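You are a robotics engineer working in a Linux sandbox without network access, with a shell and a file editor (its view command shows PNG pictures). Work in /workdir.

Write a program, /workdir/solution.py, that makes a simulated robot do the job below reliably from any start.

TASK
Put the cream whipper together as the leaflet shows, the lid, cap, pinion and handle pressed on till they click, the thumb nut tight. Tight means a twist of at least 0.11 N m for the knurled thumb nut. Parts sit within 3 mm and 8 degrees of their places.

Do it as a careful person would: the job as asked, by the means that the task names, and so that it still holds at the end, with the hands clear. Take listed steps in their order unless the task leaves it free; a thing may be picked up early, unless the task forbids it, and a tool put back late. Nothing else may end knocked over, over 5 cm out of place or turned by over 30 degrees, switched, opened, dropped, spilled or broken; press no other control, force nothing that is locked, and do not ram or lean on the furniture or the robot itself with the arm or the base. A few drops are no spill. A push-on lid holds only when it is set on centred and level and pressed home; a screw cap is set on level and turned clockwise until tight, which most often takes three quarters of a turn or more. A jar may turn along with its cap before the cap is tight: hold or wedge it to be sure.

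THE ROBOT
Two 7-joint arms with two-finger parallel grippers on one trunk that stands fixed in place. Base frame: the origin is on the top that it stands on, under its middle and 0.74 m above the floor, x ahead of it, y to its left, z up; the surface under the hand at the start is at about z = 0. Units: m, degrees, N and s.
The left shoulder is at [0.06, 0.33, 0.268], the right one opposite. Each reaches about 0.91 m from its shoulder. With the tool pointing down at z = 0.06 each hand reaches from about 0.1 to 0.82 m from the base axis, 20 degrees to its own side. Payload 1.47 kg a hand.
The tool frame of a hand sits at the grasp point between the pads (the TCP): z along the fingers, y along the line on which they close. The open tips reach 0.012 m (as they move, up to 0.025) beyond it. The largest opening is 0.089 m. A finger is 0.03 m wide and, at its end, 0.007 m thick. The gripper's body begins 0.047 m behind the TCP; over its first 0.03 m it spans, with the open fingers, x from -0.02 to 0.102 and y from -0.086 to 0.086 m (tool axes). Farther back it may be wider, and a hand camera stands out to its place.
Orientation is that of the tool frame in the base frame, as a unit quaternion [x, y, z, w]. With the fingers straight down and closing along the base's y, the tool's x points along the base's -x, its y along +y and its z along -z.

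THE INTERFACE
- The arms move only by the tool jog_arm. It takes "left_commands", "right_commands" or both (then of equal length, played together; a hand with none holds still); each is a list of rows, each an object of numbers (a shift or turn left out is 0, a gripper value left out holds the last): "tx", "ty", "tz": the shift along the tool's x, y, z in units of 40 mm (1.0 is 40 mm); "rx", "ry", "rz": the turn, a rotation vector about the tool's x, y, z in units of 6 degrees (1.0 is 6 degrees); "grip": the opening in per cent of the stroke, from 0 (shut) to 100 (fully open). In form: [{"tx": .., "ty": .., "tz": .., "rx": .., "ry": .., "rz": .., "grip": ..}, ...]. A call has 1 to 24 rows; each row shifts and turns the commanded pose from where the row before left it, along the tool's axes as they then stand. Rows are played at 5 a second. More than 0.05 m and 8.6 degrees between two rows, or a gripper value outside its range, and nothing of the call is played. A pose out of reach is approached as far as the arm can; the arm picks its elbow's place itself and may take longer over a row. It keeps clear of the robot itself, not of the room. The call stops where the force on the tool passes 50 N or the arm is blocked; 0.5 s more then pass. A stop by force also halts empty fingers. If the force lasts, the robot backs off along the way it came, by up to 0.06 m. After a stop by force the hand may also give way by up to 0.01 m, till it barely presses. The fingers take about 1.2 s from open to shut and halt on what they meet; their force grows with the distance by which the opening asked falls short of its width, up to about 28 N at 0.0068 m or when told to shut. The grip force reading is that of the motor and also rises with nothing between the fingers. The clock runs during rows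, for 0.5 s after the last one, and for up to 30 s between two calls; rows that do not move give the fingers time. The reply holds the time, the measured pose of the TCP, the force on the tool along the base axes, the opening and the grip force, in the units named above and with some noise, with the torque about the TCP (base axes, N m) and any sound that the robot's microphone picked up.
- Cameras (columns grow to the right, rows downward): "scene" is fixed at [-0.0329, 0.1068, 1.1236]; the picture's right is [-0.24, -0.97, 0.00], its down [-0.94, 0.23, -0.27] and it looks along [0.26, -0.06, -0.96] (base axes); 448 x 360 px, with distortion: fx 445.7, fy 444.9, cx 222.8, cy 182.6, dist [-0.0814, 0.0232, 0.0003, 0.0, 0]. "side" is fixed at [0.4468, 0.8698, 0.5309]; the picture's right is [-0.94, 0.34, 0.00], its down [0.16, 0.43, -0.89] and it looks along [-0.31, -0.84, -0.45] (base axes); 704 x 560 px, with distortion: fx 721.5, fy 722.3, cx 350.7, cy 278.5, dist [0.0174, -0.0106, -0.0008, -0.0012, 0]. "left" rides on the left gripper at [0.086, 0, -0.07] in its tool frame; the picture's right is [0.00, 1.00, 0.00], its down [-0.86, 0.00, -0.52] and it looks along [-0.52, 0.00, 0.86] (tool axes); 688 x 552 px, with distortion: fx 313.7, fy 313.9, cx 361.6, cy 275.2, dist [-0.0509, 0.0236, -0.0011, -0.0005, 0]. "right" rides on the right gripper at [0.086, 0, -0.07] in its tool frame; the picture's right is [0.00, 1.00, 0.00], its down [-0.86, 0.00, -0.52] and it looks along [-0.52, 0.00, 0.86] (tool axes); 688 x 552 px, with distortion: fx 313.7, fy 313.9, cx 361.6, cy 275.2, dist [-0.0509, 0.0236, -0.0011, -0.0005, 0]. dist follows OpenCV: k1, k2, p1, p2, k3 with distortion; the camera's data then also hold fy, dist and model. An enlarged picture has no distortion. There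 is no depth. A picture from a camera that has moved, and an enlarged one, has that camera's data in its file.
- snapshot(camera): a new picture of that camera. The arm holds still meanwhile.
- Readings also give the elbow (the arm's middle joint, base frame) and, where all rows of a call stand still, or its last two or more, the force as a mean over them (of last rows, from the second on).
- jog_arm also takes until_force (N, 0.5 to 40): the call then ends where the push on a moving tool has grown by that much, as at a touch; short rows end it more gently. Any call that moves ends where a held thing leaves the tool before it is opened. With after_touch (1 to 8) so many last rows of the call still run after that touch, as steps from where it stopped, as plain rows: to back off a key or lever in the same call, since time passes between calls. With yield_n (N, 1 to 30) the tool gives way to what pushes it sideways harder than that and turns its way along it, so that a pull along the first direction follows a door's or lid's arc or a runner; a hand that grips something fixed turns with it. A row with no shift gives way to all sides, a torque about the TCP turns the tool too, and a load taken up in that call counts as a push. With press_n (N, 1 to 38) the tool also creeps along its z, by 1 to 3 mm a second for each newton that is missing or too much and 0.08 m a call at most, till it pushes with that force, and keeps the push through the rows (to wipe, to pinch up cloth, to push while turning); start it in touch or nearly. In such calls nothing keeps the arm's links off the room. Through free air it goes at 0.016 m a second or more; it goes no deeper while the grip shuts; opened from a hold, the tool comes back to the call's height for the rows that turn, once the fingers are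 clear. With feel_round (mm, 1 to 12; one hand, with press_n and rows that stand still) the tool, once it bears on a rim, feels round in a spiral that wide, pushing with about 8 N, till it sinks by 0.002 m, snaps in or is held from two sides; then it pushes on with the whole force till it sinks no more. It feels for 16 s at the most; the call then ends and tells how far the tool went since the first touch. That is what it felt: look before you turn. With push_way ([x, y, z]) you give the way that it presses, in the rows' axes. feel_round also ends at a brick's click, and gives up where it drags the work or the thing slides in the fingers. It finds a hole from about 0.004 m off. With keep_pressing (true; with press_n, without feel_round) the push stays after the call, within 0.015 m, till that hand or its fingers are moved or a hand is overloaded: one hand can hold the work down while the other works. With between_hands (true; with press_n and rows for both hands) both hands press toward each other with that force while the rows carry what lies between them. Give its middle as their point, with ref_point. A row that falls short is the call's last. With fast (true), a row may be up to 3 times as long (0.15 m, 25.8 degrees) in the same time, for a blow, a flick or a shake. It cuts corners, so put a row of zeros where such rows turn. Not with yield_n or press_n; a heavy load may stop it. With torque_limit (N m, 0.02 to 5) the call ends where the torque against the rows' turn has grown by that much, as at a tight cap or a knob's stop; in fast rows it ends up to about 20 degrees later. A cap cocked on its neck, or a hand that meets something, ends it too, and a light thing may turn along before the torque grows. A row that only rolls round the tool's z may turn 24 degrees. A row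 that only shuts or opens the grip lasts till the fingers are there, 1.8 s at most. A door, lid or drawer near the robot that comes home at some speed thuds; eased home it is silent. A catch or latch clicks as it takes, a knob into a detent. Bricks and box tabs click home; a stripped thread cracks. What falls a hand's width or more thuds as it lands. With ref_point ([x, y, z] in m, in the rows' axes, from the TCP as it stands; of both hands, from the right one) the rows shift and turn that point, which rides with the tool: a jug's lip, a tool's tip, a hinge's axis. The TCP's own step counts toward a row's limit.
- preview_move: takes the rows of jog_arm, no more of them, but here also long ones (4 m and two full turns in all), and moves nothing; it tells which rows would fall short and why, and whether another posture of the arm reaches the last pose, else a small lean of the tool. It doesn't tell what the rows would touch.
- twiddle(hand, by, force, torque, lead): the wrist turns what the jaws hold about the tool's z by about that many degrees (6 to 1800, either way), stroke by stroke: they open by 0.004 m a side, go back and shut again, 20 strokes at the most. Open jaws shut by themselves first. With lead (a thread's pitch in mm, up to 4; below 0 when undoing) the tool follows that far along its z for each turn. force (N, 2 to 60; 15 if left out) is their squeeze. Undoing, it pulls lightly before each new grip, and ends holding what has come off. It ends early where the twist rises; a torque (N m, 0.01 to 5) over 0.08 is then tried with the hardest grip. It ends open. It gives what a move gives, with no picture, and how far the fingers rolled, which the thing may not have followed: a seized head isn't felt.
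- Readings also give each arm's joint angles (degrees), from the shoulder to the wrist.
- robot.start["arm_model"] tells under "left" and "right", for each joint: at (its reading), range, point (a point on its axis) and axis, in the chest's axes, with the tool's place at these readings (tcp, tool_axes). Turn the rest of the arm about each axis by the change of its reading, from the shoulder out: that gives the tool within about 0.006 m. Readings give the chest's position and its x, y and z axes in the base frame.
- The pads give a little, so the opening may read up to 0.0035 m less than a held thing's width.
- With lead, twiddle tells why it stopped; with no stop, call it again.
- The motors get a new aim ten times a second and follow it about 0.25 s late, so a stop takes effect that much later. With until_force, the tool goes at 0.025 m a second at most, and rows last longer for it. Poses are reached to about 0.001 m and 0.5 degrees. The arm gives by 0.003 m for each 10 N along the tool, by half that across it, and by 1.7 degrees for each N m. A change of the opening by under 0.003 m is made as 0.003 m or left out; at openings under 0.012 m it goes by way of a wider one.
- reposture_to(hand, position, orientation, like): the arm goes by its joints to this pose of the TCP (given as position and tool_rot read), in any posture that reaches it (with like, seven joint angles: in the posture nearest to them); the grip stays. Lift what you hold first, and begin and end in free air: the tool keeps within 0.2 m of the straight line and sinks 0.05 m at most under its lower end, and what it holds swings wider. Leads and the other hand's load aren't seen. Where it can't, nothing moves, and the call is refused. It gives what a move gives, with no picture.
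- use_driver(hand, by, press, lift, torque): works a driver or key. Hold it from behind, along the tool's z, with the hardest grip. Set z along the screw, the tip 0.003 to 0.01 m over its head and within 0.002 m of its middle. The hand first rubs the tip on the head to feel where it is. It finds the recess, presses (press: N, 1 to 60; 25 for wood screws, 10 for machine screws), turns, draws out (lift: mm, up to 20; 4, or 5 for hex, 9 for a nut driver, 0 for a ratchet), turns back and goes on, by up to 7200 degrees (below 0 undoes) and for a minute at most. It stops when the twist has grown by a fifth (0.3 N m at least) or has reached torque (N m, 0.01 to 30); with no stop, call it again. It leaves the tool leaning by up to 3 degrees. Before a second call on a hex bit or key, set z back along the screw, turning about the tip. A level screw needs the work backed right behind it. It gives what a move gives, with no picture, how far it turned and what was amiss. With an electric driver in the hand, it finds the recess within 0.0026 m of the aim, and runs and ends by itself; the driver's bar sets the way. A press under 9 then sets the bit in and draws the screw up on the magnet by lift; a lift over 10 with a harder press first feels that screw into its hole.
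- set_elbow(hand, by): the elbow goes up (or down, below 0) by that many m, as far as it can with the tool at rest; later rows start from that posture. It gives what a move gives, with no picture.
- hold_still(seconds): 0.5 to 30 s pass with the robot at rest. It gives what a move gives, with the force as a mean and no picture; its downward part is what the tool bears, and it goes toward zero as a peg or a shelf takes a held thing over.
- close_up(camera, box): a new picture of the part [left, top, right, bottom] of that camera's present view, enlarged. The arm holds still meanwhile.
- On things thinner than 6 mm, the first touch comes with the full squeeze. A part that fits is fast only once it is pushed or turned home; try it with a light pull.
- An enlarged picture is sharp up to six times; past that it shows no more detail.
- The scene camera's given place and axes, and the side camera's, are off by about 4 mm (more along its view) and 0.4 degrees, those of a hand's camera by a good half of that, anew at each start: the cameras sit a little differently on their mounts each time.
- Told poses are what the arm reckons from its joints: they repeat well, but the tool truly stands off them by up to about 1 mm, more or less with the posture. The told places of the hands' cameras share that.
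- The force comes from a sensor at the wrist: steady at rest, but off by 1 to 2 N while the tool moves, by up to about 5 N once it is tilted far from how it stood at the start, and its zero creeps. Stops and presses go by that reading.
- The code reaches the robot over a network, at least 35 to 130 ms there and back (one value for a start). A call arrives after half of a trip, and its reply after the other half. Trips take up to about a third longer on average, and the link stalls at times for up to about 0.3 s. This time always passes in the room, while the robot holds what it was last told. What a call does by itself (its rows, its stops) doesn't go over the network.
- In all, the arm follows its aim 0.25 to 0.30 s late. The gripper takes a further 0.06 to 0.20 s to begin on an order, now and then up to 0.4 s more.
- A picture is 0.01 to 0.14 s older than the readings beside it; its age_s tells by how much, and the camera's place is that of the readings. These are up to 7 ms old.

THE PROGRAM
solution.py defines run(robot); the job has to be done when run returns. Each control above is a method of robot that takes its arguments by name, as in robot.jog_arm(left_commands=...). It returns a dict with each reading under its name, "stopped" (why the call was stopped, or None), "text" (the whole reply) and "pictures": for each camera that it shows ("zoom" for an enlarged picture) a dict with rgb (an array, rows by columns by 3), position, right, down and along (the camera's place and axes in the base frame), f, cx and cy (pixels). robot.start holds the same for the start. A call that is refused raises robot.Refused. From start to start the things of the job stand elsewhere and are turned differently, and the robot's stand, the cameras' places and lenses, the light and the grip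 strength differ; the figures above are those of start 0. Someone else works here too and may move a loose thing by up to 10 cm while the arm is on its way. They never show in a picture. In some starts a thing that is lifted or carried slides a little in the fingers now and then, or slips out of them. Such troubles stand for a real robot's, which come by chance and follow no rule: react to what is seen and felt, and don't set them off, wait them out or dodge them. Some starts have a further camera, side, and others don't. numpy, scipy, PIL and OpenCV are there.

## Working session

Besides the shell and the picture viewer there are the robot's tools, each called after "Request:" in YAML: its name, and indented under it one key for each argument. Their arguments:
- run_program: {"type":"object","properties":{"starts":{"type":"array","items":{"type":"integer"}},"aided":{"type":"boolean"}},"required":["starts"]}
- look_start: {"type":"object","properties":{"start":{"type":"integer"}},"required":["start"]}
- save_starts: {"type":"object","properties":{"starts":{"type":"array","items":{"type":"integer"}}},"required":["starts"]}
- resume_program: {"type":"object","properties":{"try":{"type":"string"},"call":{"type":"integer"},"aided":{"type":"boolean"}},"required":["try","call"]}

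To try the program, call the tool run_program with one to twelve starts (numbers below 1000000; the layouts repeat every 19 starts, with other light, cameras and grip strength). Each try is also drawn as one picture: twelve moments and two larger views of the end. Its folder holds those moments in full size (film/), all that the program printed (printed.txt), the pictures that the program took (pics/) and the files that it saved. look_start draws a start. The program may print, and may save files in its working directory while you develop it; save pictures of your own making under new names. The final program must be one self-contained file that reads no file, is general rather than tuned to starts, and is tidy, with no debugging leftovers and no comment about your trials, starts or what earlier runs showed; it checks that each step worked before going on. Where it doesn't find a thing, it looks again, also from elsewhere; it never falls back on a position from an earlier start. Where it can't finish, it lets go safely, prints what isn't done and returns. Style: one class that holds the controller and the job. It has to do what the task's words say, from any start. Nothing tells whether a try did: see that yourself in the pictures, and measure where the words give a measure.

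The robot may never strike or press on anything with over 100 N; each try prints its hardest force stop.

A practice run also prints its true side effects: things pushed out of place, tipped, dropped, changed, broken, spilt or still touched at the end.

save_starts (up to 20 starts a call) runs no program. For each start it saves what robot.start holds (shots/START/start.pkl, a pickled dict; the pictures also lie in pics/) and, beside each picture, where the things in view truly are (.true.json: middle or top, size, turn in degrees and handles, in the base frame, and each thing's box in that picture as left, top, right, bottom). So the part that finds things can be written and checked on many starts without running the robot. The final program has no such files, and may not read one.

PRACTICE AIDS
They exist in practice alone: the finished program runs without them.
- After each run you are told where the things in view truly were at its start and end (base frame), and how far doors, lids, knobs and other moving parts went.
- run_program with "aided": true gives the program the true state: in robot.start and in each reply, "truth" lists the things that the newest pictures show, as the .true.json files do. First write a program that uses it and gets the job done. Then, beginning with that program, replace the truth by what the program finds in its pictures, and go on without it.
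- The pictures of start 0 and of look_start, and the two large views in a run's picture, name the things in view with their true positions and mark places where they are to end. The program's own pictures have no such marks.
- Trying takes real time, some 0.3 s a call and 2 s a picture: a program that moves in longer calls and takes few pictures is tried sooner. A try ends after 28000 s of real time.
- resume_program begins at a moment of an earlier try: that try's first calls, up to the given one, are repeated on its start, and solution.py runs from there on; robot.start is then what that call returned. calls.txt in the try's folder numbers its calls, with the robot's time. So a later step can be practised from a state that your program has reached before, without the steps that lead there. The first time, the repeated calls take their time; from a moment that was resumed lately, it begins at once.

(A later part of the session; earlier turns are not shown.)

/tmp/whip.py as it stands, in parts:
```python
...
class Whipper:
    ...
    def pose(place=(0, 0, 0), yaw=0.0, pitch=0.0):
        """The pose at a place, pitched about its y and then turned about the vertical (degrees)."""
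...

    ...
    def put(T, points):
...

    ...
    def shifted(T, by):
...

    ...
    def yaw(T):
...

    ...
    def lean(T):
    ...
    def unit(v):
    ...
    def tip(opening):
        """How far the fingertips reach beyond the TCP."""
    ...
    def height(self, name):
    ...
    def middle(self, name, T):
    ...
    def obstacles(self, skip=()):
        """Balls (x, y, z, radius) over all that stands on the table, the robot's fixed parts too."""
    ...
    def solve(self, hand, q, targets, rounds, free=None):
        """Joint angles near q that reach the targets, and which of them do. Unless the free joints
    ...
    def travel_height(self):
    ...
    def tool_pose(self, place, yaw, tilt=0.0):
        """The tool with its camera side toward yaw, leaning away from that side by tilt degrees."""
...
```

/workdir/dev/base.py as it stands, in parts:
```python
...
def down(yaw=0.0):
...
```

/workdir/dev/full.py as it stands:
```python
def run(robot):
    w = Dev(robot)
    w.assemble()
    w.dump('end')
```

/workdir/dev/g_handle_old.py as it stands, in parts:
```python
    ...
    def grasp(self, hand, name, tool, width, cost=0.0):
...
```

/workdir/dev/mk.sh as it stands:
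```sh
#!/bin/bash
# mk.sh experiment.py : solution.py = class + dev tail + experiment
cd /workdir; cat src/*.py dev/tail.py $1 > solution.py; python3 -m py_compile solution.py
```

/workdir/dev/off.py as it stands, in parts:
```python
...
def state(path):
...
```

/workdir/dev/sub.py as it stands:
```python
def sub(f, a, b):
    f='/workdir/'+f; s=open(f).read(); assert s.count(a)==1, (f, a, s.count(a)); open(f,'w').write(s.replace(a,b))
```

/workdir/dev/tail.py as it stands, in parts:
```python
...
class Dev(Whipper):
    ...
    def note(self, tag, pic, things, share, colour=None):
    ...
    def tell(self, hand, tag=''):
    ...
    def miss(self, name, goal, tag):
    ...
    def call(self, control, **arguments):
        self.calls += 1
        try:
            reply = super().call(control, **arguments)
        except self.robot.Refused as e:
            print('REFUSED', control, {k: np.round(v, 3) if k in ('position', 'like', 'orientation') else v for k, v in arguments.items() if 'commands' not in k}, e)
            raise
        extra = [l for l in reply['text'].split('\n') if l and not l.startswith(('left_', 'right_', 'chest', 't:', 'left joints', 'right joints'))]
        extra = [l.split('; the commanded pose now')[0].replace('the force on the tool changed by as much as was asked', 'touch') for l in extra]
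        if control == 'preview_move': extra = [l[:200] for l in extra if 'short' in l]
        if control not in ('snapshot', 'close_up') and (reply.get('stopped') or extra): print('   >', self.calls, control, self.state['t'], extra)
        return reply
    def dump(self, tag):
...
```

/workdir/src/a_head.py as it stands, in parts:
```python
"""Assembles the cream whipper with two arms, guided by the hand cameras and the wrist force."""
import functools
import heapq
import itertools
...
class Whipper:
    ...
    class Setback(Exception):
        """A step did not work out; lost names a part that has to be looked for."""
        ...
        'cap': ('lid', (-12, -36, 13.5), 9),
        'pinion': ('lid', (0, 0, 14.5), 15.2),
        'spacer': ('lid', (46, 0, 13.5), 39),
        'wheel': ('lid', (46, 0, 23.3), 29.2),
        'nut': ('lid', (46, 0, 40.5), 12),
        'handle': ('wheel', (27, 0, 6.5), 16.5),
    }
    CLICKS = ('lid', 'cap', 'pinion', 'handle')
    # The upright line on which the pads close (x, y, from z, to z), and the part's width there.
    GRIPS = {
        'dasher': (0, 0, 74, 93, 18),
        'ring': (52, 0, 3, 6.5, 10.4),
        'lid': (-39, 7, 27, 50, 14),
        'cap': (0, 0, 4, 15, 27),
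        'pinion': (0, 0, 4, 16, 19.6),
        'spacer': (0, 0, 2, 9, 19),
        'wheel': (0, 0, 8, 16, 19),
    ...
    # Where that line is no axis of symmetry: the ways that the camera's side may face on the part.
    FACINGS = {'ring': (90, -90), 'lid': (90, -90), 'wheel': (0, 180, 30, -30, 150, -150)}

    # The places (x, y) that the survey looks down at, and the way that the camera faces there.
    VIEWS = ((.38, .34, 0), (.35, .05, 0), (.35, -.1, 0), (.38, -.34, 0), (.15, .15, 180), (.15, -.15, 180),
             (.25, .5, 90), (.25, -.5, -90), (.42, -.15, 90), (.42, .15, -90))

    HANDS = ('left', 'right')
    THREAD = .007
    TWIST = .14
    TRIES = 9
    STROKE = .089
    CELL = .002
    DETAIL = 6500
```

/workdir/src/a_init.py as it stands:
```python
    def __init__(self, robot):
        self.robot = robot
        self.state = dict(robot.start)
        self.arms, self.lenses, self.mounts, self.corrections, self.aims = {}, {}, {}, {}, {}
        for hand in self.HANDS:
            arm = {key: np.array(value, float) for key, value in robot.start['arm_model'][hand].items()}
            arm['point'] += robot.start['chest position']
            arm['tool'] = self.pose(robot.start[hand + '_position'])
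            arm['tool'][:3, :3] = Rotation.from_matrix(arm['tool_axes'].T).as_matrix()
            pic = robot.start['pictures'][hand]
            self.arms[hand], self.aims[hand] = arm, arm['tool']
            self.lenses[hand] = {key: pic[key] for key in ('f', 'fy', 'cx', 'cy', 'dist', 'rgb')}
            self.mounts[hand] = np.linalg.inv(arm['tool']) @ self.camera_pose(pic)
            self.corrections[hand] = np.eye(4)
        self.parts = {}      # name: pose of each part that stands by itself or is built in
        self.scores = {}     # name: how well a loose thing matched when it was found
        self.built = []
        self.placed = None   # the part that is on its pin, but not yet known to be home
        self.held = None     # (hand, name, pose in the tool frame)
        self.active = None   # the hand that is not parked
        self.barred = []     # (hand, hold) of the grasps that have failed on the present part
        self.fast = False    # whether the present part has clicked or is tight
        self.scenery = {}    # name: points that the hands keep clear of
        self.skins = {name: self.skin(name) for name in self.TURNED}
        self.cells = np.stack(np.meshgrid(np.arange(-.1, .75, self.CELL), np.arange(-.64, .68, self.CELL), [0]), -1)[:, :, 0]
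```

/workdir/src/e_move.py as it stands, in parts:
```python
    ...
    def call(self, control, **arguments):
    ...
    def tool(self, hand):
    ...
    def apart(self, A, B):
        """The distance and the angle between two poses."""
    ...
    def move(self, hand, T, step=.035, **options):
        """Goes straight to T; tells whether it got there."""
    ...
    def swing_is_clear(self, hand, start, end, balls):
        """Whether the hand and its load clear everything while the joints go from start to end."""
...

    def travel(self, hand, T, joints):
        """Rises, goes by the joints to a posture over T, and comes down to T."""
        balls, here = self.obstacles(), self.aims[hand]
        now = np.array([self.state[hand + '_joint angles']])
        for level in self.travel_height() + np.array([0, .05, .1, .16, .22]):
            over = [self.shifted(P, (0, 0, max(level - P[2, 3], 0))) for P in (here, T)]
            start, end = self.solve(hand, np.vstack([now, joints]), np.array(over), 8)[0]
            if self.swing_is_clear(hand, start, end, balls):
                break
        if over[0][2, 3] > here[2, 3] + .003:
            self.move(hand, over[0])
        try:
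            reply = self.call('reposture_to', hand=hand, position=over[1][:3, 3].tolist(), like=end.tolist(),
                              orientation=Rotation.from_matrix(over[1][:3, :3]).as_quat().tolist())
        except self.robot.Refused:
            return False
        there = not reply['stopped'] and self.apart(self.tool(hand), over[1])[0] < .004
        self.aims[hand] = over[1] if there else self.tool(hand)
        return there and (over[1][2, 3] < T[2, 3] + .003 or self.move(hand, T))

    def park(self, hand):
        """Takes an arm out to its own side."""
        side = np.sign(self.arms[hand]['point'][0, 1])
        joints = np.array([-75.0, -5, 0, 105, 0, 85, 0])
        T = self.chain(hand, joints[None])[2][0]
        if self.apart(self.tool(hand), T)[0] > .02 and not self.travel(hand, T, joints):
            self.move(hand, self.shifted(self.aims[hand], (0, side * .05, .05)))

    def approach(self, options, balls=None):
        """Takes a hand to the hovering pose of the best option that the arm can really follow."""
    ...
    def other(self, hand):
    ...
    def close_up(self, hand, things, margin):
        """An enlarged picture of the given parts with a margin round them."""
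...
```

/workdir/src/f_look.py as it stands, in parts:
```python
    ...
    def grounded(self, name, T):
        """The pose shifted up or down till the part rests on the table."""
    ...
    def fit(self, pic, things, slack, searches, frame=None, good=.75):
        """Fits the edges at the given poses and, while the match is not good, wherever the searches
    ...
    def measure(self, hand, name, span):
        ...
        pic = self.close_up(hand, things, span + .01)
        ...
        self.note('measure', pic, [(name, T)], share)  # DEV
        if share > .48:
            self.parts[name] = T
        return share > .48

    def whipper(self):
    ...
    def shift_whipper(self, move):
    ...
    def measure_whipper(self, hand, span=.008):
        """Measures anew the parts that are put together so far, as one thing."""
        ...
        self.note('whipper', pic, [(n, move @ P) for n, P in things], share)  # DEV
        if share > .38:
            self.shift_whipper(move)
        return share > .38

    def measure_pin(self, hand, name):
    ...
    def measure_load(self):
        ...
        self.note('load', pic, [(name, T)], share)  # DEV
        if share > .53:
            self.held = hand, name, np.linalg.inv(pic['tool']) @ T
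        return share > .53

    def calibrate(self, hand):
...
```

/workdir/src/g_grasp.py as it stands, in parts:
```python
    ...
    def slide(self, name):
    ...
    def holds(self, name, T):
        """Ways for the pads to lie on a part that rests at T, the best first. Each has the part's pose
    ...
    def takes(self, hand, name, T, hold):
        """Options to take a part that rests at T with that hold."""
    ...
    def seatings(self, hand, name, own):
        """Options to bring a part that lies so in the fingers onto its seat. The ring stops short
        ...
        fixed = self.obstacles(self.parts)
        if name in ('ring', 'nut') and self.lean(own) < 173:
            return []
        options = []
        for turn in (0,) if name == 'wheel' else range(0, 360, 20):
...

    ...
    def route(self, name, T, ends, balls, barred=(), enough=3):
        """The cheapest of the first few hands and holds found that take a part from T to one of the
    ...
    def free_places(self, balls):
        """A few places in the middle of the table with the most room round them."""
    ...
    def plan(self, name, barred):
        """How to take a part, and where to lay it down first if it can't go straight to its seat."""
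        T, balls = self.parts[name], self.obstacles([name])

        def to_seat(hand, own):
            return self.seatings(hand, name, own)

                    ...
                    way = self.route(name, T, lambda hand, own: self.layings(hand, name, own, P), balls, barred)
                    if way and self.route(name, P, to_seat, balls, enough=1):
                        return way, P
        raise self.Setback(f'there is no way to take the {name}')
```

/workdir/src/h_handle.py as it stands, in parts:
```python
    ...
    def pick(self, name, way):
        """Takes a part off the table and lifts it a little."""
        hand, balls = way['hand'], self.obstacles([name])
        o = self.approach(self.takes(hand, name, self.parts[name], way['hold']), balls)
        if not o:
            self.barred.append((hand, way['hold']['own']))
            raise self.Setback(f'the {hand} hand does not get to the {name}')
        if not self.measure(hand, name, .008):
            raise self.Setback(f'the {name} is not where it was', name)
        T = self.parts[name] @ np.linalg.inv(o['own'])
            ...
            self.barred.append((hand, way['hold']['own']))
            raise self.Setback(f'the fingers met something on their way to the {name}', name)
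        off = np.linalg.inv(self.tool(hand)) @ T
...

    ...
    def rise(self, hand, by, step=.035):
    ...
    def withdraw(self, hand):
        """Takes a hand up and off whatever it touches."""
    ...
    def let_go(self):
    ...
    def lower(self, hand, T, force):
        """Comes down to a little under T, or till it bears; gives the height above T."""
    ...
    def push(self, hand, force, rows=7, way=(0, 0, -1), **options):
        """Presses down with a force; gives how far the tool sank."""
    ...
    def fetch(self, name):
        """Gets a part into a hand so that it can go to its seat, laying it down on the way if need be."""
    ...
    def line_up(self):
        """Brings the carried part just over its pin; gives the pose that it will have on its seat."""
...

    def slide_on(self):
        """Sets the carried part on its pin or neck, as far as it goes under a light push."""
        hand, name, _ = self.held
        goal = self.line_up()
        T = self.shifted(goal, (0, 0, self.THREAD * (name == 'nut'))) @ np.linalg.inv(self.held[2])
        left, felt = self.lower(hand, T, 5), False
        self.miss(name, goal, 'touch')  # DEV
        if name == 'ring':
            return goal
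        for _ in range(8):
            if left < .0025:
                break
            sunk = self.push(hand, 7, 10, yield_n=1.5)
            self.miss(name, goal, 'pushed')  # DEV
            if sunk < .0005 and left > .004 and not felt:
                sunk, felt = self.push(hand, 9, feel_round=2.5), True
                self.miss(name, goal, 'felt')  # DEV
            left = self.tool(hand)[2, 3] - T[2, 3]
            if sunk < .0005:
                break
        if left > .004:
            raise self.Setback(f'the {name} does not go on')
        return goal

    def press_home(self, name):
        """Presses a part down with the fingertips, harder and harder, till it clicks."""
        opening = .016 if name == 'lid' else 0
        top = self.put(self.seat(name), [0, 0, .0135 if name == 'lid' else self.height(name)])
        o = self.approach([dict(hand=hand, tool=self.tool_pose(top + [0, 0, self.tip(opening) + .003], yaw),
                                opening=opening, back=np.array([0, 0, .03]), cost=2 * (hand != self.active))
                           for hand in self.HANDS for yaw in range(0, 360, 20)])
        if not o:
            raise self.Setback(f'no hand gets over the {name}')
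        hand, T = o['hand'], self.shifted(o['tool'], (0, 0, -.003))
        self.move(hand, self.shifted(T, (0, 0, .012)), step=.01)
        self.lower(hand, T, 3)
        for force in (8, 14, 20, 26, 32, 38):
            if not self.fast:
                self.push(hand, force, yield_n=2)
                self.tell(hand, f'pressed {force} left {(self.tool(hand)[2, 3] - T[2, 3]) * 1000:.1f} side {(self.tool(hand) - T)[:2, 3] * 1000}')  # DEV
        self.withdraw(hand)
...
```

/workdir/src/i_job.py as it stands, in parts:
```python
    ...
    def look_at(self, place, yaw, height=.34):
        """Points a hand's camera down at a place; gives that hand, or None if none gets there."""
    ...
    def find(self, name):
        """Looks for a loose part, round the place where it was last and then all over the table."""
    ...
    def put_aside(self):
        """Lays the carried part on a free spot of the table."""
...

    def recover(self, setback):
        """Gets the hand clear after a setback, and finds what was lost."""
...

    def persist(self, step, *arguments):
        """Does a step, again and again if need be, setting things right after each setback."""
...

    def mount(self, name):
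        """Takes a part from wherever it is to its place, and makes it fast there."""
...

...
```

```bash
cd /workdir && PYTHONPATH=dev python3 - <<'EOF'
from sub import sub
sub('src/f_look.py', """        if share > .48:
            self.parts[name] = T
        return share > .48
""", """        if share > .53:
            self.parts[name] = T
        return share > .53
""")
sub('src/f_look.py', """        if share > .38:
            self.shift_whipper(move)
        return share > .38
""", """        found = share > (.47 if 'lid' in self.built else .38)
        if found:
            self.shift_whipper(move)
        return found
""")
# ---- planning
sub('src/g_grasp.py', """        if name in ('ring', 'nut') and self.lean(own) < 173:
            return []
""", """        camera_height = (np.linalg.inv(own) @ self.mounts[hand])[2, 3]
        if name in ('ring', 'nut') and self.lean(own) < 173 or camera_height < .03:
            return []
""")
sub('src/g_grasp.py', """        T, balls = self.parts[name], self.obstacles([name])

        def to_seat""", """        T, balls = self.grounded(name, self.parts[name]), self.obstacles([name])

        def to_seat""")
sub('src/g_grasp.py', """                    if way and self.route(name, P, to_seat, balls, enough=1):
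                        return way, P
        raise""", """                    if way and self.route(name, P, to_seat, balls, barred, enough=1):
                        return way, P
        if barred:
            return self.plan(name, barred[1:])
        raise""")
s=open('src/e_move.py').read()
a=s.index("    def travel(self"); b=s.index("    def park(self")
s=s[:a]+'''    def swing(self, hand, T, joints):
        """Rises, goes by the joints to a posture over T, and comes down to T."""
        balls, here = self.obstacles(), self.aims[hand]
        now = np.array([self.state[hand + '_joint angles']])
        for level in self.travel_height() + np.array([0, .05, .1, .16, .22]):
            over = [self.shifted(P, (0, 0, max(level - P[2, 3], 0))) for P in (here, T)]
            start, end = self.solve(hand, np.vstack([now, joints]), np.array(over), 8)[0]
            if self.swing_is_clear(hand, start, end, balls):
                break
        if over[0][2, 3] > here[2, 3] + .003:
            self.move(hand, over[0])
        try:
            reply = self.call('reposture_to', hand=hand, position=over[1][:3, 3].tolist(), like=end.tolist(),
                              orientation=Rotation.from_matrix(over[1][:3, :3]).as_quat().tolist())
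        except self.robot.Refused:
            return False
        there = not reply['stopped'] and self.apart(self.tool(hand), over[1])[0] < .004
        self.aims[hand] = over[1] if there else self.tool(hand)
        return there and (over[1][2, 3] < T[2, 3] + .003 or self.move(hand, T))

    def roomier(self, T):
        """The pose shifted away from the robot, toward the middle of the table."""
        way = np.array([.33, .6 * T[1, 3], T[2, 3]]) - T[:3, 3]
        return self.shifted(T, self.unit(way) * min(np.linalg.norm(way), .14))

    def travel(self, hand, T, joints):
        """Goes to T; where an end of the way is too cramped for a swing, that bit is done straight."""
        if self.swing(hand, T, joints):
            return True
        self.move(hand, self.roomier(self.aims[hand]))
        return self.swing(hand, T, joints) or self.swing(hand, self.roomier(T), joints) and self.move(hand, T)

'''+s[b:]
open('src/e_move.py','w').write(s)
sub('src/e_move.py', """        side = np.sign(self.arms[hand]['point'][0, 1])
        joints""", """        joints""")
sub('src/e_move.py', """        if self.apart(self.tool(hand), T)[0] > .02 and not self.travel(hand, T, joints):
            self.move(hand, self.shifted(self.aims[hand], (0, side * .05, .05)))
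""", """        if self.apart(self.tool(hand), T)[0] > .02 and not self.travel(hand, T, joints):
            raise self.Setback(f'the {hand} arm does not get out of the way')
""")
# ---- handling
sub('src/a_init.py', "        self.barred = []     # (hand, hold) of the grasps that have failed on the present part\n",
 "        self.grasp = None    # (hand, pose in the tool frame) as last planned\n        self.barred = []     # the grasps that have failed on the present part\n")
sub('src/h_handle.py', """        hand, balls = way['hand'], self.obstacles([name])
""", """        hand, balls = way['hand'], self.obstacles([name])
        self.grasp = hand, way['hold']['own']
""")
sub('src/h_handle.py', """            self.barred.append((hand, way['hold']['own']))
            raise self.Setback(f'the {hand} hand does not get to the {name}')""", """            self.barred.append(self.grasp)
            raise self.Setback(f'the {hand} hand does not get to the {name}')""")
sub('src/h_handle.py', """            self.barred.append((hand, way['hold']['own']))
            raise self.Setback(f'the fingers met""", """            raise self.Setback(f'the fingers met""")
sub('src/h_handle.py', """            if not o:
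                raise self.Setback(f'the {hand} hand does not get the {name} to its place', name)
""", """            if not o:
                if self.seatings(hand, name, self.grasp[1]) and np.allclose(self.held[2][:3, 2:], self.taken[:3, 2:], atol=.03):
                    self.barred.append(self.grasp)
                raise self.Setback(f'the {hand} hand does not get the {name} to its place', name)
""".replace("""                if self.seatings(hand, name, self.grasp[1]) and np.allclose(self.held[2][:3, 2:], self.taken[:3, 2:], atol=.03):
                    self.barred.append(self.grasp)
""", """                if abs(self.held[2][2, 3] - self.grasp[1][2, 3]) < .003:
                    self.barred.append(self.grasp)
"""))
s=open('src/h_handle.py').read()
a=s.index("    def slide_on(self")
s=s[:a]+'''    def slide_on(self):
        """Sets the carried part on its pin or neck, as far as it goes under a light push."""
        hand, name, _ = self.held
        goal = self.line_up()
        T = self.shifted(goal, (0, 0, self.THREAD * (name == 'nut'))) @ np.linalg.inv(self.held[2])
        left, feel = self.lower(hand, T, 5), self.misses > 0
        self.miss(name, goal, 'touch')  # DEV
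        if name == 'ring':
            return goal
        for _ in range(8):
            if left < .0025:
                break
            sunk = self.push(hand, 7, 10, yield_n=1.5)
            self.miss(name, goal, 'pushed')  # DEV
            if sunk < .0005 and left > .004 and feel:
                sunk, feel = self.push(hand, 9, feel_round=2.5), False
                self.miss(name, goal, 'felt')  # DEV
            left = self.tool(hand)[2, 3] - T[2, 3]
            if sunk < .0005:
                break
        if left > .004:
            self.misses += 1
            raise self.Setback(f'the {name} does not go on', name if self.misses % 3 == 0 else None)
        return goal

    def press(self, name, top, yaws, opening):
        """Presses the fingertips on a place: lightly or, on a part that is to click, ever harder."""
        above = self.slide(name) + .004
        o = self.approach([dict(hand=hand, tool=self.tool_pose(top + [0, 0, self.tip(opening) + .003], yaw),
                                opening=opening, back=np.array([0, 0, above + .015]), cost=2 * (hand != self.active))
                           for hand in self.HANDS for yaw in yaws], self.obstacles([name]))
        if not o:
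            return
        hand, T = o['hand'], self.shifted(o['tool'], (0, 0, -.003))
        self.move(hand, self.shifted(T, (0, 0, above)), step=.01)
        self.lower(hand, T, 3)
        for force in (8, 14, 20, 26, 32, 38) if name in self.CLICKS else (8, 12):
            if not self.fast:
                self.push(hand, force, yield_n=2)
                self.tell(hand, f'pressed {force} left {(self.tool(hand)[2, 3] - T[2, 3]) * 1000:.1f} side {(self.tool(hand) - T)[:2, 3] * 1000}')  # DEV
        self.withdraw(hand)

    def press_home(self, name):
        """Presses a part onto its seat: the ring all round, the others at their middle."""
        seat = self.seat(name)
        if name == 'ring':
            for bearing in (0, 120, 240):
                self.press(name, self.put(self.pose(seat[:3, 3], bearing), [.057, 0, self.height(name)]),
                           (bearing - 90, bearing + 90), 0)
        else:
            level, opening = np.array(self.SHOULDERS[name]) / 1000 if name in self.SHOULDERS else (self.height(name), 0)
            self.press(name, self.put(seat, [0, 0, level]), range(0, 360, 20), opening)

    def screw_down(self, hand, lead):
        """Runs the nut, which lies between the fingers, down its stud till it is tight."""
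        for _ in range(7):
            reply = self.call('twiddle', hand=hand, by=900, lead=lead, torque=self.TWIST, force=20)
            self.tell(hand, f'twiddled {(self.tool(hand)[:3, 3] - self.seat("nut")[:3, 3]) * 1000}')  # DEV
            if reply['stopped']:
                break
        self.aims[hand], self.fast = self.tool(hand), 'twist' in (reply['stopped'] or '')
        self.withdraw(hand)

    def tighten(self):
        """Goes back to the nut on its stud and screws it down."""
        seat = self.seat('nut')
        hold = self.holds('nut', seat)[0]
        o = self.approach([o for hand in self.HANDS for o in self.takes(hand, 'nut', seat, hold)], self.obstacles(['nut']))
        if o and self.move(o['hand'], o['tool'], step=.004, until_force=6):
            self.screw_down(o['hand'], .1)

    def check_whipper(self, hand):
        if not self.measure_whipper(hand):
            raise self.Setback('the jar is not where it was', 'jar')

    def is_seated(self, name):
        """Measures the whipper and the part that was put on it; tells whether that is in its place."""
        hand = self.active
        self.check_whipper(hand)
        goal = self.parts[name]
        pic = self.close_up(hand, [(name, goal)], .012)
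        searches = [(.003, (0,), (0, 1))] + [(0, range(0, 90, 5), (0, 1))] * (name == 'dasher')
        T, share = self.fit(pic, [(name, goal)], [1, 1, 2, 2, 2, 5 * (name in self.PERIODS)], searches)
        self.note('seated', pic, [(name, T)], share)  # DEV
        print('  seated off', (T - goal)[:3, 3] * 1000, 'yaw', self.yaw(np.linalg.inv(self.seat(name)) @ T))  # DEV
        seated = share > .52 and self.apart(T, goal)[0] < .0027 and self.lean(T) < 4
        if seated:
            self.parts[name] = self.pose(goal[:3, 3], self.yaw(T))
        return seated
'''
open('src/h_handle.py','w').write(s)
sub('src/a_head.py', "    # The upright line on which", "    # Where a pin stands out of a part: the height of the face to press on, and the fingers' opening.\n    SHOULDERS = {'lid': (13.5, 16), 'spacer': (9, 12), 'wheel': (16, 12)}\n    # The upright line on which")
sub('src/a_init.py', "        self.fast = False ", "        self.misses = 0      # how often the present part has not gone on\n        self.fast = False ")
s=open('src/i_job.py').read()
a=s.index("    def mount(self")
s=s[:a]+'''    def set_on(self, name):
        """Takes a part from wherever it is to its pin or neck, and leaves it there."""
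        if not self.held:
            if name not in self.parts:
                self.find(name)
            self.fetch(name)
        hand, self.fast = self.active, False
        goal = self.slide_on()
        if name == 'nut':
            self.held = None
            self.parts[name], self.placed = goal, name
            self.screw_down(hand, self.PITCH)
        else:
            self.let_go()
            self.parts[name], self.placed = goal, name

    def mount(self, name):
        """Does one step of the leaflet and checks it."""
        if self.placed != name:
            self.set_on(name)
        to_fasten = name in (*self.CLICKS, 'nut')
        for again in range(3):
            if to_fasten and not self.fast or again and not to_fasten:
                self.tighten() if name == 'nut' else self.press_home(name)
            elif again:
                self.look_at(self.parts[name][:3, 3], 120 * again, .26)
            seated = self.is_seated(name)
            if seated and (self.fast or not to_fasten):
                self.built.append(name)
                self.placed, self.barred, self.misses = None, [], 0
                return
        raise self.Setback(f'the {name} is not fast') if seated else self.Setback(f'the {name} is not in its place', name)

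    def assemble(self):
        """The whole job; prints what is left undone."""
        try:
            self.persist(self.survey)
            for hand in (self.active, self.other(self.active)):
                self.persist(self.calibrate, hand)
            for name in self.STEPS:
                self.dump(name)  # DEV
                self.persist(self.mount, name)
        except (self.Setback, self.robot.Refused):
            print('Giving up.')
        with contextlib.suppress(self.Setback, self.robot.Refused):
            if self.held:
                self.put_aside()
        with contextlib.suppress(self.Setback, self.robot.Refused):
            if self.held:
                self.set_down_blind()
        with contextlib.suppress(self.Setback, self.robot.Refused):
            self.park(self.active or 'left')
        undone = [name for name in self.STEPS if name not in self.built]
        print(f'Not done: {", ".join(undone)}.' if undone else 'The whipper is put together.')
'''
s=s.replace('''    def recover(self''','''    def set_down_blind(self):
        """Lowers the carried part over a free spot, as it is held, till it touches, and lets go."""
        hand = self.held[0]
        way = self.free_places(self.obstacles())[0] - self.aims[hand][:3, 3]
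        self.rise(hand, max(self.travel_height() + way[2], 0))
        self.move(hand, self.shifted(self.aims[hand], way * [1, 1, 0]))
        self.move(hand, self.shifted(self.aims[hand], (0, 0, -self.aims[hand][2, 3])), step=.005, until_force=4)
        self.let_go()

    def recover(self''')
s=s.replace("TRIES","TRIES")
open('src/i_job.py','w').write(s)
sub('src/a_head.py', "import functools\n", "import contextlib\nimport functools\n")
sub('src/a_head.py', "    THREAD = .007\n", "    THREAD = .007\n    PITCH = 1.0\n")
sub('src/a_head.py', "TRIES = 9", "TRIES = 12")
sub('dev/tail.py', "        extra = [l for l in", """        seen = self.__dict__.setdefault('seen', {})
        for t in reply.get('truth') or []:
            n, c = t['name'].split()[-1], np.array(t['centre'])
            if n in seen and np.linalg.norm(seen[n] - c) > .004 and n not in (self.placed, *(self.held or ())[1:2], *self.built[1:]):
                print('   TRUTH', n, seen[n] * 1000, '->', c * 1000, 'tilt', t['tilt'], 'call', self.calls)
            seen[n] = c
        extra = [l for l in""")
EOF
export OMP_NUM_THREADS=1 OPENBLAS_NUM_THREADS=1; time python3 dev/t_plan.py "range(19)" | sed -E 's/ [0-9]+s//g; s/layout //' | cut -c1-200
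```

```text
1 | das l20/20 | rin l0/0 s14.0 | lid l0/0 | cap l0/0 | pin r10/80 | spa r0/0 | whe r40/40 | nut l0/0 | han l10/96
0 | das l10/10 | rin l10>(0.30,0.34,L0) r0/0 s14.0 | lid r0/0 | cap l0/0 | pin l10>(0.31,-0.18,L90) l10/80 | spa r20/20 | whe l0/0 | nut r0/0 | han l55>(0.25,-0.10,L86) l0/86
2 | das l10/10 | rin l0/0 s14.0 | lid l0/0 | cap l10/10 | pin l60>(0.40,-0.22,L0) l10/10 | spa l0/0 | whe r20>(0.24,-0.02,L0) l0/0 | nut l0/0 | han l20/106
3 | das r0/0 | rin l0/0 s14.0 | lid l0/0 | cap r0/0 | pin l10/80 | spa r0/0 | whe r0/0 | nut r0/0 | han l20/106
4 | das l0/0 | rin l0/0 s14.0 | lid l0/0 | cap l10/10 | pin r0>(0.37,-0.10,L90) l10/80 | spa r0/0 | whe l0/0 | nut l0/0 | han l10/76
5 | das r0/0 | rin l0/0 s14.0 | lid r0/0 | cap r0/0 | pin r0>(0.39,-0.26,L90) l10/80 | spa l0/0 | whe r30/30 | nut r0/0 | han l0/86
6 | das l0/0 | rin l0/0 s14.0 | lid l0/0 | cap l20/20 | pin l20/70 | spa r0/0 | whe r10/10 | nut l0/0 | han r0/86
7 | das r0/0 | rin l0/0 s14.0 | lid r0/0 | cap r0/0 | pin r10/80 | spa r0/0 | whe r0/0 | nut l0/0 | han l0/86
8 | das l0/0 | rin l0/0 s14.0 | lid l0/0 | cap r0/0 | pin l55>(0.44,-0.14,L0) l10/10 | spa r0/0 | whe r0/0 | nut l0/0 | han r10/96
9 | das l20/20 | rin r0/0 s14.0 | lid l0/0 | cap r0/0 | pin r10>(0.21,0.14,L90) r10/80 | spa r0/0 | whe r10/10 | nut r0/0 | han r10/96
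11 | das r0/0 | rin r0/0 s14.0 | lid l0/0 | cap l0/0 | pin r10/80 | spa r0/0 | whe r0/0 | nut l0/0 | han l0/86
10 | das r0/0 | rin l0/0 s14.0 | lid r0/0 | cap r0/0 | pin r10/80 | spa l10/10 | whe r20/20 | nut l0/0 | han r0/86
12 | das r0/0 | rin l0/0 s14.0 | lid r0/0 | cap l0/0 | pin r10/80 | spa l0/0 | whe r10/10 | nut r0/0 | han l0/86
13 | das l0/0 | rin l0/0 s14.0 | lid r0/0 | cap l0/0 | pin r10/80 | spa l0/0 | whe r0/0 | nut r0/0 | han r0/86
14 | das l0/0 | rin r0/0 s14.0 | lid l0/0 | cap r0/0 | pin r10/80 | spa l0/0 | whe r0/0 | nut r0/0 | han r0/86
15 | das r0/0 | rin l0/0 s14.0 | lid l0/0 | cap l0/0 | pin r10/80 | spa r0/0 | whe r20/20 | nut r0/0 | han r0/86
16 | das r0/0 | rin l0/0 s14.0 | lid r0/0 | cap r0/0 | pin l10>(0.39,0.18,L90) r10/80 | spa r0/0 | whe r10/10 | nut r0/0 | han r0/86
17 | das r0/0 | rin l0/0 s14.0 | lid r0/0 | cap r10/10 | pin l10/80 | spa r0/0 | whe r0/0 | nut l40>(0.30,-0.12,L0) l0/0 | han l20/66
18 | das r0/0 | rin l0/0 s14.0 | lid l0/0 | cap l0/0 | pin l20/70 | spa l0/0 | whe r20/20 | nut l0/0 | han l0/86
real	2m33.634s
user	4m39.259s
sys	0m0.593s
```

```bash
cd /workdir && dev/mk.sh dev/full.py && rm -rf runs/0{02,03,04,05,06,07,08,09,10,11,12,13,15,16}_start*/pics
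```

```text
(no output)
```

Request:
run_program:
  starts: [44,45,46,47,48,49,50,51,52,53,54,55]
  aided: true

```text
start 44: the program ran to its end; ended at 1544 s after 990 calls; force stops 0; side effects: none; picture: runs/025_start44/film.png
truly, at the start (base frame, m): whipper jar middle [0.363, -0.069, 0.055], turned -165.0 degrees; wooden dasher middle [0.35, 0.146, 0.062], turned -98.0 degrees; rubber sealing ring middle [0.209, 0.47, 0.004], turned -44.0 degrees; black spacer middle [0.259, 0.196, 0.005], turned 165.0 degrees; crank wheel middle [0.223, -0.409, 0.012], turned 125.0 degrees; whipper lid middle [0.181, -0.011, 0.028], turned 162.0 degrees; strainer cap middle [0.222, -0.279, 0.009], turned -55.0 degrees; brass pinion middle [0.481, 0.351, 0.01], turned -159.0 degrees; knurled thumb nut middle [0.241, -0.164, 0.008], turned 168.0 degrees; crank handle middle [0.159, 0.114, 0.009], turned -168.0 degrees; whipper leaflet middle [0.58, -0.042, 0.133], turned -84.0 degrees
truly, at the end (base frame, m): whipper jar middle [0.362, -0.069, 0.055], turned -166.0 degrees; wooden dasher middle [0.362, -0.069, 0.071], turned -141.0 degrees; rubber sealing ring middle [0.362, -0.069, 0.098], turned -64.0 degrees; black spacer middle [0.326, -0.098, 0.121], turned -155.0 degrees; crank wheel middle [0.326, -0.098, 0.137], turned -123.0 degrees; whipper lid middle [0.362, -0.069, 0.13], turned -141.0 degrees; strainer cap middle [0.349, -0.034, 0.125], turned 163.0 degrees; brass pinion middle [0.362, -0.069, 0.131], turned -79.0 degrees; knurled thumb nut middle [0.241, -0.164, 0.008], turned 168.0 degrees; crank handle middle [0.159, 0.114, 0.009], turned -168.0 degrees

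start 45: the program ran to its end; ended at 1440 s after 836 calls; force stops 0; side effects: none; picture: runs/025_start45/film.png
truly, at the start (base frame, m): whipper jar middle [0.237, 0.138, 0.055], turned 66.0 degrees; wooden dasher middle [0.415, 0.139, 0.062], turned 79.0 degrees; rubber sealing ring middle [0.439, 0.37, 0.004], turned -76.0 degrees; black spacer middle [0.458, 0.008, 0.005], turned -3.0 degrees; crank wheel middle [0.3, -0.333, 0.012], turned -108.0 degrees; whipper lid middle [0.287, -0.096, 0.028], turned 93.0 degrees; strainer cap middle [0.398, -0.116, 0.009], turned 158.0 degrees; brass pinion middle [0.257, 0.298, 0.01], turned -14.0 degrees; knurled thumb nut middle [0.228, -0.218, 0.008], turned -37.0 degrees; crank handle middle [0.378, 0.516, 0.009], turned 16.0 degrees; whipper leaflet middle [0.672, 0.252, 0.133], turned -100.0 degrees
truly, at the end (base frame, m): whipper jar middle [0.242, 0.15, 0.055], turned 64.0 degrees; wooden dasher middle [0.242, 0.149, 0.071], turned -21.0 degrees; rubber sealing ring middle [0.242, 0.149, 0.098], turned 179.0 degrees; black spacer middle [0.267, 0.189, 0.121], turned -167.0 degrees; crank wheel middle [0.266, 0.188, 0.137], turned 54.0 degrees; whipper lid middle [0.242, 0.15, 0.13], turned 58.0 degrees; strainer cap middle [0.266, 0.12, 0.125], turned -64.0 degrees; brass pinion middle [0.242, 0.149, 0.131], turned -24.0 degrees; knurled thumb nut middle [0.267, 0.189, 0.151], turned -154.0 degrees; crank handle middle [0.282, 0.21, 0.158], turned 19.0 degrees

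start 46: the program ran to its end; ended at 1412 s after 816 calls; force stops 0; side effects: none; picture: runs/025_start46/film.png
truly, at the start (base frame, m): whipper jar middle [0.284, -0.005, 0.055], turned -44.0 degrees; wooden dasher middle [0.398, 0.198, 0.062], turned -161.0 degrees; rubber sealing ring middle [0.45, 0.383, 0.004], turned -99.0 degrees; black spacer middle [0.493, -0.295, 0.005], turned -62.0 degrees; crank wheel middle [0.367, -0.367, 0.012], turned 160.0 degrees; whipper lid middle [0.333, -0.195, 0.028], turned -14.0 degrees; strainer cap middle [0.485, -0.028, 0.009], turned 151.0 degrees; brass pinion middle [0.225, 0.259, 0.01], turned 97.0 degrees; knurled thumb nut middle [0.208, -0.186, 0.008], turned 2.0 degrees; crank handle middle [0.247, 0.155, 0.009], turned 133.0 degrees; whipper leaflet middle [0.66, 0.184, 0.133], turned -93.0 degrees; cream pancheon middle [0.682, -0.41, 0.04], turned -90.0 degrees
truly, at the end (base frame, m): whipper jar middle [0.284, -0.005, 0.055], turned -44.0 degrees; wooden dasher middle [0.092, 0.142, 0.029], turned -58.0 degrees; rubber sealing ring middle [0.45, 0.383, 0.004], turned -99.0 degrees; black spacer middle [0.493, -0.295, 0.005], turned -62.0 degrees; crank wheel middle [0.367, -0.367, 0.012], turned 160.0 degrees; whipper lid middle [0.333, -0.195, 0.028], turned -14.0 degrees; strainer cap middle [0.485, -0.028, 0.009], turned 151.0 degrees; brass pinion middle [0.225, 0.259, 0.01], turned 97.0 degrees; knurled thumb nut middle [0.208, -0.186, 0.008], turned 2.0 degrees; crank handle middle [0.247, 0.155, 0.009], turned 133.0 degrees

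start 47: the program ran to its end; ended at 1621 s after 1024 calls; force stops 0; side effects: none; picture: runs/025_start47/film.png
truly, at the start (base frame, m): whipper jar middle [0.335, -0.041, 0.055], turned -6.0 degrees; wooden dasher middle [0.123, 0.202, 0.062], turned 166.0 degrees; rubber sealing ring middle [0.274, 0.218, 0.004], turned 129.0 degrees; black spacer middle [0.449, -0.089, 0.005], turned -61.0 degrees; crank wheel middle [0.231, -0.411, 0.012], turned 66.0 degrees; whipper lid middle [0.336, -0.233, 0.028], turned -35.0 degrees; strainer cap middle [0.387, -0.446, 0.009], turned 111.0 degrees; brass pinion middle [0.276, 0.058, 0.01], turned -35.0 degrees; knurled thumb nut middle [0.355, -0.37, 0.008], turned 175.0 degrees; crank handle middle [0.476, 0.009, 0.009], turned 5.0 degrees; cream pancheon middle [0.682, -0.56, 0.04], turned -90.0 degrees; whipper leaflet middle [0.647, -0.044, 0.133], turned -86.0 degrees
truly, at the end (base frame, m): whipper jar middle [0.334, -0.041, 0.055], turned -7.0 degrees; wooden dasher middle [0.335, -0.041, 0.071], turned 178.0 degrees; rubber sealing ring middle [0.335, -0.041, 0.098], turned 50.0 degrees; black spacer middle [0.299, -0.07, 0.121], turned 19.0 degrees; crank wheel middle [0.299, -0.07, 0.137], turned -123.0 degrees; whipper lid middle [0.334, -0.041, 0.13], turned -140.0 degrees; strainer cap middle [0.32, -0.006, 0.125], turned -69.0 degrees; brass pinion middle [0.335, -0.041, 0.131], turned -62.0 degrees; knurled thumb nut middle [0.355, -0.37, 0.008], turned 175.0 degrees; crank handle middle [0.476, 0.009, 0.009], turned 5.0 degrees

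start 48: the program ran to its end; ended at 1160 s after 644 calls; force stops 0; side effects: none; picture: runs/025_start48/film.png
truly, at the start (base frame, m): whipper jar middle [0.293, -0.103, 0.055], turned -54.0 degrees; wooden dasher middle [0.357, 0.071, 0.062], turned 87.0 degrees; rubber sealing ring middle [0.266, 0.381, 0.004], turned -70.0 degrees; black spacer middle [0.115, -0.153, 0.005], turned -93.0 degrees; crank wheel middle [0.194, -0.43, 0.012], turned 130.0 degrees; whipper lid middle [0.467, -0.374, 0.028], turned 140.0 degrees; strainer cap middle [0.478, -0.19, 0.009], turned 60.0 degrees; brass pinion middle [0.446, 0.176, 0.01], turned -48.0 degrees; knurled thumb nut middle [0.416, -0.147, 0.008], turned -30.0 degrees; crank handle middle [0.444, 0.013, 0.009], turned 18.0 degrees; whipper leaflet middle [0.671, -0.034, 0.133], turned -92.0 degrees
truly, at the end (base frame, m): whipper jar middle [0.291, -0.106, 0.055], turned -59.0 degrees; wooden dasher middle [0.292, -0.105, 0.071], turned 61.0 degrees; rubber sealing ring middle [0.291, -0.105, 0.098], turned -34.0 degrees; black spacer middle [0.254, -0.132, 0.121], turned -138.0 degrees; crank wheel middle [0.254, -0.132, 0.137], turned -145.0 degrees; whipper lid middle [0.291, -0.106, 0.13], turned -145.0 degrees; strainer cap middle [0.281, -0.069, 0.125], turned -146.0 degrees; brass pinion middle [0.292, -0.105, 0.131], turned -156.0 degrees; knurled thumb nut middle [0.254, -0.132, 0.151], turned 30.0 degrees; crank handle middle [0.232, -0.147, 0.158], turned 171.0 degrees

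start 49: the program ran to its end; ended at 1031 s after 699 calls; force stops 0; side effects: dairy seal is still touched; picture: runs/025_start49/film.png
truly, at the start (base frame, m): whipper jar middle [0.127, 0.057, 0.055], turned 170.0 degrees; wooden dasher middle [0.302, 0.174, 0.062], turned -94.0 degrees; rubber sealing ring middle [0.227, 0.322, 0.004], turned 72.0 degrees; black spacer middle [0.369, 0.085, 0.005], turned -170.0 degrees; crank wheel middle [0.408, -0.354, 0.012], turned 144.0 degrees; whipper lid middle [0.38, -0.192, 0.028], turned -13.0 degrees; strainer cap middle [0.281, -0.282, 0.009], turned 177.0 degrees; brass pinion middle [0.095, -0.121, 0.01], turned 34.0 degrees; knurled thumb nut middle [0.235, -0.178, 0.008], turned -82.0 degrees; crank handle middle [0.402, -0.032, 0.009], turned -105.0 degrees; whipper leaflet middle [0.625, -0.114, 0.133], turned -90.0 degrees
truly, at the end (base frame, m): whipper jar middle [0.127, 0.057, 0.055], turned 170.0 degrees; wooden dasher middle [0.127, 0.057, 0.071], turned -110.0 degrees; rubber sealing ring middle [0.154, 0.305, 0.052], turned 68.0 degrees; black spacer middle [0.369, 0.085, 0.005], turned -170.0 degrees; crank wheel middle [0.408, -0.354, 0.012], turned 144.0 degrees; whipper lid middle [0.38, -0.192, 0.028], turned -13.0 degrees; strainer cap middle [0.281, -0.282, 0.009], turned 177.0 degrees; brass pinion middle [0.095, -0.121, 0.01], turned 34.0 degrees; knurled thumb nut middle [0.235, -0.178, 0.008], turned -82.0 degrees; crank handle middle [0.402, -0.032, 0.009], turned -105.0 degrees

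start 50: the program ran to its end; ended at 1639 s after 1044 calls; force stops 0; side effects: none; picture: runs/025_start50/film.png
truly, at the start (base frame, m): whipper jar middle [0.396, -0.001, 0.055], turned 157.0 degrees; wooden dasher middle [0.143, 0.054, 0.062], turned 75.0 degrees; rubber sealing ring middle [0.441, 0.337, 0.004], turned 167.0 degrees; black spacer middle [0.207, -0.105, 0.005], turned -81.0 degrees; crank wheel middle [0.243, -0.391, 0.012], turned -129.0 degrees; whipper lid middle [0.438, -0.47, 0.028], turned 94.0 degrees; strainer cap middle [0.385, -0.184, 0.009], turned -77.0 degrees; brass pinion middle [0.371, 0.146, 0.01], turned 103.0 degrees; knurled thumb nut middle [0.443, -0.284, 0.008], turned 180.0 degrees; crank handle middle [0.425, 0.221, 0.009], turned -142.0 degrees; whipper leaflet middle [0.599, -0.071, 0.133], turned -93.0 degrees
truly, at the end (base frame, m): whipper jar middle [0.395, -0.002, 0.055], turned 157.0 degrees; wooden dasher middle [0.395, -0.002, 0.071], turned 111.0 degrees; rubber sealing ring middle [0.395, -0.002, 0.098], turned -152.0 degrees; black spacer middle [0.352, 0.014, 0.121], turned -40.0 degrees; crank wheel middle [0.352, 0.014, 0.137], turned 147.0 degrees; whipper lid middle [0.395, -0.002, 0.13], turned 160.0 degrees; strainer cap middle [0.418, 0.028, 0.125], turned 103.0 degrees; brass pinion middle [0.395, -0.002, 0.131], turned -125.0 degrees; knurled thumb nut middle [0.443, -0.284, 0.008], turned 180.0 degrees; crank handle middle [0.425, 0.221, 0.009], turned -142.0 degrees

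start 51: the program ran to its end; ended at 1999 s after 1315 calls; force stops 0; side effects: none; picture: runs/025_start51/film.png
truly, at the start (base frame, m): whipper jar middle [0.184, -0.095, 0.055], turned 29.0 degrees; wooden dasher middle [0.424, 0.165, 0.062], turned 171.0 degrees; rubber sealing ring middle [0.344, 0.402, 0.004], turned 111.0 degrees; black spacer middle [0.421, 0.018, 0.005], turned 18.0 degrees; crank wheel middle [0.256, -0.454, 0.012], turned -152.0 degrees; whipper lid middle [0.394, -0.263, 0.028], turned 10.0 degrees; strainer cap middle [0.39, -0.156, 0.009], turned 37.0 degrees; brass pinion middle [0.312, 0.094, 0.01], turned 141.0 degrees; knurled thumb nut middle [0.39, -0.365, 0.008], turned -112.0 degrees; crank handle middle [0.236, 0.115, 0.009], turned 33.0 degrees; cream pancheon middle [0.682, -0.56, 0.04], turned -90.0 degrees; whipper leaflet middle [0.668, -0.079, 0.133], turned -73.0 degrees
truly, at the end (base frame, m): whipper jar middle [0.18, -0.107, 0.055], turned 16.0 degrees; wooden dasher middle [0.18, -0.107, 0.071], turned 19.0 degrees; rubber sealing ring middle [0.18, -0.107, 0.098], turned 41.0 degrees; black spacer middle [0.208, -0.143, 0.121], turned 131.0 degrees; crank wheel middle [0.208, -0.143, 0.137], turned -77.0 degrees; whipper lid middle [0.18, -0.107, 0.13], turned -53.0 degrees; strainer cap middle [0.144, -0.119, 0.125], turned 103.0 degrees; brass pinion middle [0.18, -0.107, 0.131], turned 26.0 degrees; knurled thumb nut middle [0.208, -0.143, 0.151], turned -119.0 degrees; crank handle middle [0.226, -0.161, 0.158], turned -81.0 degrees

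start 52: the program ran to its end; ended at 882 s after 462 calls; force stops 0; side effects: none; picture: runs/025_start52/film.png
truly, at the start (base frame, m): whipper jar middle [0.42, -0.049, 0.055], turned -79.0 degrees; wooden dasher middle [0.508, 0.267, 0.062], turned 59.0 degrees; rubber sealing ring middle [0.241, 0.343, 0.004], turned 108.0 degrees; black spacer middle [0.258, -0.001, 0.005], turned 101.0 degrees; crank wheel middle [0.303, -0.423, 0.012], turned -85.0 degrees; whipper lid middle [0.349, -0.216, 0.028], turned -9.0 degrees; strainer cap middle [0.463, -0.306, 0.009], turned -135.0 degrees; brass pinion middle [0.229, 0.062, 0.01], turned -78.0 degrees; knurled thumb nut middle [0.145, 0.042, 0.008], turned -35.0 degrees; crank handle middle [0.451, 0.113, 0.009], turned 61.0 degrees; whipper leaflet middle [0.686, -0.014, 0.133], turned -92.0 degrees
truly, at the end (base frame, m): whipper jar middle [0.418, -0.051, 0.055], turned -82.0 degrees; wooden dasher middle [0.418, -0.052, 0.071], turned -43.0 degrees; rubber sealing ring middle [0.418, -0.051, 0.098], turned -172.0 degrees; black spacer middle [0.384, -0.02, 0.121], turned -100.0 degrees; crank wheel middle [0.385, -0.02, 0.137], turned 136.0 degrees; whipper lid middle [0.418, -0.051, 0.13], turned 137.0 degrees; strainer cap middle [0.451, -0.033, 0.125], turned 158.0 degrees; brass pinion middle [0.418, -0.052, 0.131], turned 147.0 degrees; knurled thumb nut middle [0.384, -0.02, 0.151], turned -75.0 degrees; crank handle middle [0.365, -0.001, 0.158], turned 97.0 degrees

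start 53: the program ran to its end; ended at 1610 s after 1044 calls; force stops 0; side effects: none; picture: runs/025_start53/film.png
truly, at the start (base frame, m): whipper jar middle [0.363, -0.058, 0.055], turned 164.0 degrees; wooden dasher middle [0.089, 0.127, 0.062], turned -136.0 degrees; rubber sealing ring middle [0.362, 0.34, 0.004], turned 57.0 degrees; black spacer middle [0.309, -0.371, 0.005], turned -11.0 degrees; crank wheel middle [0.193, -0.241, 0.012], turned -129.0 degrees; whipper lid middle [0.348, -0.24, 0.028], turned -94.0 degrees; strainer cap middle [0.237, -0.089, 0.009], turned 155.0 degrees; brass pinion middle [0.233, -0.026, 0.01], turned 109.0 degrees; knurled thumb nut middle [0.252, 0.085, 0.008], turned -18.0 degrees; crank handle middle [0.19, 0.077, 0.009], turned -63.0 degrees; whipper leaflet middle [0.621, -0.018, 0.133], turned -87.0 degrees; ribbed dairy paddle middle [0.632, 0.44, 0.005], turned -95.0 degrees
truly, at the end (base frame, m): whipper jar middle [0.363, -0.058, 0.055], turned 164.0 degrees; wooden dasher middle [0.363, -0.058, 0.071], turned 27.0 degrees; rubber sealing ring middle [0.362, -0.057, 0.098], turned 116.0 degrees; black spacer middle [0.355, -0.103, 0.121], turned 168.0 degrees; crank wheel middle [0.355, -0.103, 0.137], turned -117.0 degrees; whipper lid middle [0.363, -0.058, 0.13], turned -100.0 degrees; strainer cap middle [0.329, -0.039, 0.125], turned -165.0 degrees; brass pinion middle [0.363, -0.058, 0.131], turned -71.0 degrees; knurled thumb nut middle [0.252, 0.085, 0.008], turned -18.0 degrees; crank handle middle [0.19, 0.077, 0.009], turned -63.0 degrees

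start 54: the program ran to its end; ended at 573 s after 550 calls; force stops 0; side effects: none; picture: runs/025_start54/film.png
truly, at the start (base frame, m): whipper jar middle [0.135, 0.048, 0.055], turned -18.0 degrees; wooden dasher middle [0.45, 0.205, 0.062], turned -40.0 degrees; rubber sealing ring middle [0.377, 0.48, 0.004], turned -129.0 degrees; black spacer middle [0.397, -0.046, 0.005], turned 88.0 degrees; crank wheel middle [0.118, -0.161, 0.012], turned 44.0 degrees; whipper lid middle [0.393, -0.201, 0.028], turned -155.0 degrees; strainer cap middle [0.299, -0.063, 0.009], turned -174.0 degrees; brass pinion middle [0.184, 0.157, 0.01], turned -87.0 degrees; knurled thumb nut middle [0.358, -0.344, 0.008], turned 11.0 degrees; crank handle middle [0.273, 0.045, 0.009], turned -17.0 degrees; whipper leaflet middle [0.687, 0.097, 0.133], turned -82.0 degrees
truly, at the end (base frame, m): whipper jar middle [0.135, 0.043, 0.055], turned -19.0 degrees; wooden dasher middle [0.135, 0.044, 0.071], turned -130.0 degrees; rubber sealing ring middle [0.135, 0.043, 0.098], turned -169.0 degrees; black spacer middle [0.397, -0.046, 0.005], turned 88.0 degrees; crank wheel middle [0.118, -0.161, 0.012], turned 44.0 degrees; whipper lid middle [0.135, 0.043, 0.13], turned 40.0 degrees; strainer cap middle [0.148, 0.008, 0.125], turned 5.0 degrees; brass pinion middle [0.38, 0.179, 0.01], turned -177.0 degrees; knurled thumb nut middle [0.358, -0.344, 0.008], turned 11.0 degrees; crank handle middle [0.273, 0.045, 0.009], turned -17.0 degrees

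start 55: the program ran to its end; ended at 1167 s after 628 calls; force stops 0; side effects: none; picture: runs/025_start55/film.png
truly, at the start (base frame, m): whipper jar middle [0.212, 0.094, 0.055], turned -136.0 degrees; wooden dasher middle [0.381, 0.166, 0.062], turned 153.0 degrees; rubber sealing ring middle [0.35, 0.449, 0.004], turned -148.0 degrees; black spacer middle [0.3, -0.327, 0.005], turned -80.0 degrees; crank wheel middle [0.433, -0.404, 0.012], turned 104.0 degrees; whipper lid middle [0.304, -0.137, 0.028], turned -128.0 degrees; strainer cap middle [0.241, -0.424, 0.009], turned -45.0 degrees; brass pinion middle [0.37, 0.281, 0.01], turned 55.0 degrees; knurled thumb nut middle [0.085, -0.036, 0.008], turned -149.0 degrees; crank handle middle [0.224, 0.274, 0.009], turned 43.0 degrees; whipper leaflet middle [0.584, -0.009, 0.133], turned -90.0 degrees
truly, at the end (base frame, m): whipper jar middle [0.215, 0.093, 0.055], turned -140.0 degrees; wooden dasher middle [0.216, 0.093, 0.071], turned -158.0 degrees; rubber sealing ring middle [0.216, 0.092, 0.098], turned 154.0 degrees; black spacer middle [0.248, 0.061, 0.121], turned 135.0 degrees; crank wheel middle [0.248, 0.061, 0.137], turned -44.0 degrees; whipper lid middle [0.215, 0.093, 0.13], turned -44.0 degrees; strainer cap middle [0.182, 0.075, 0.125], turned -23.0 degrees; brass pinion middle [0.216, 0.093, 0.131], turned 81.0 degrees; knurled thumb nut middle [0.248, 0.061, 0.151], turned -143.0 degrees; crank handle middle [0.268, 0.042, 0.158], turned -55.0 degrees
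```

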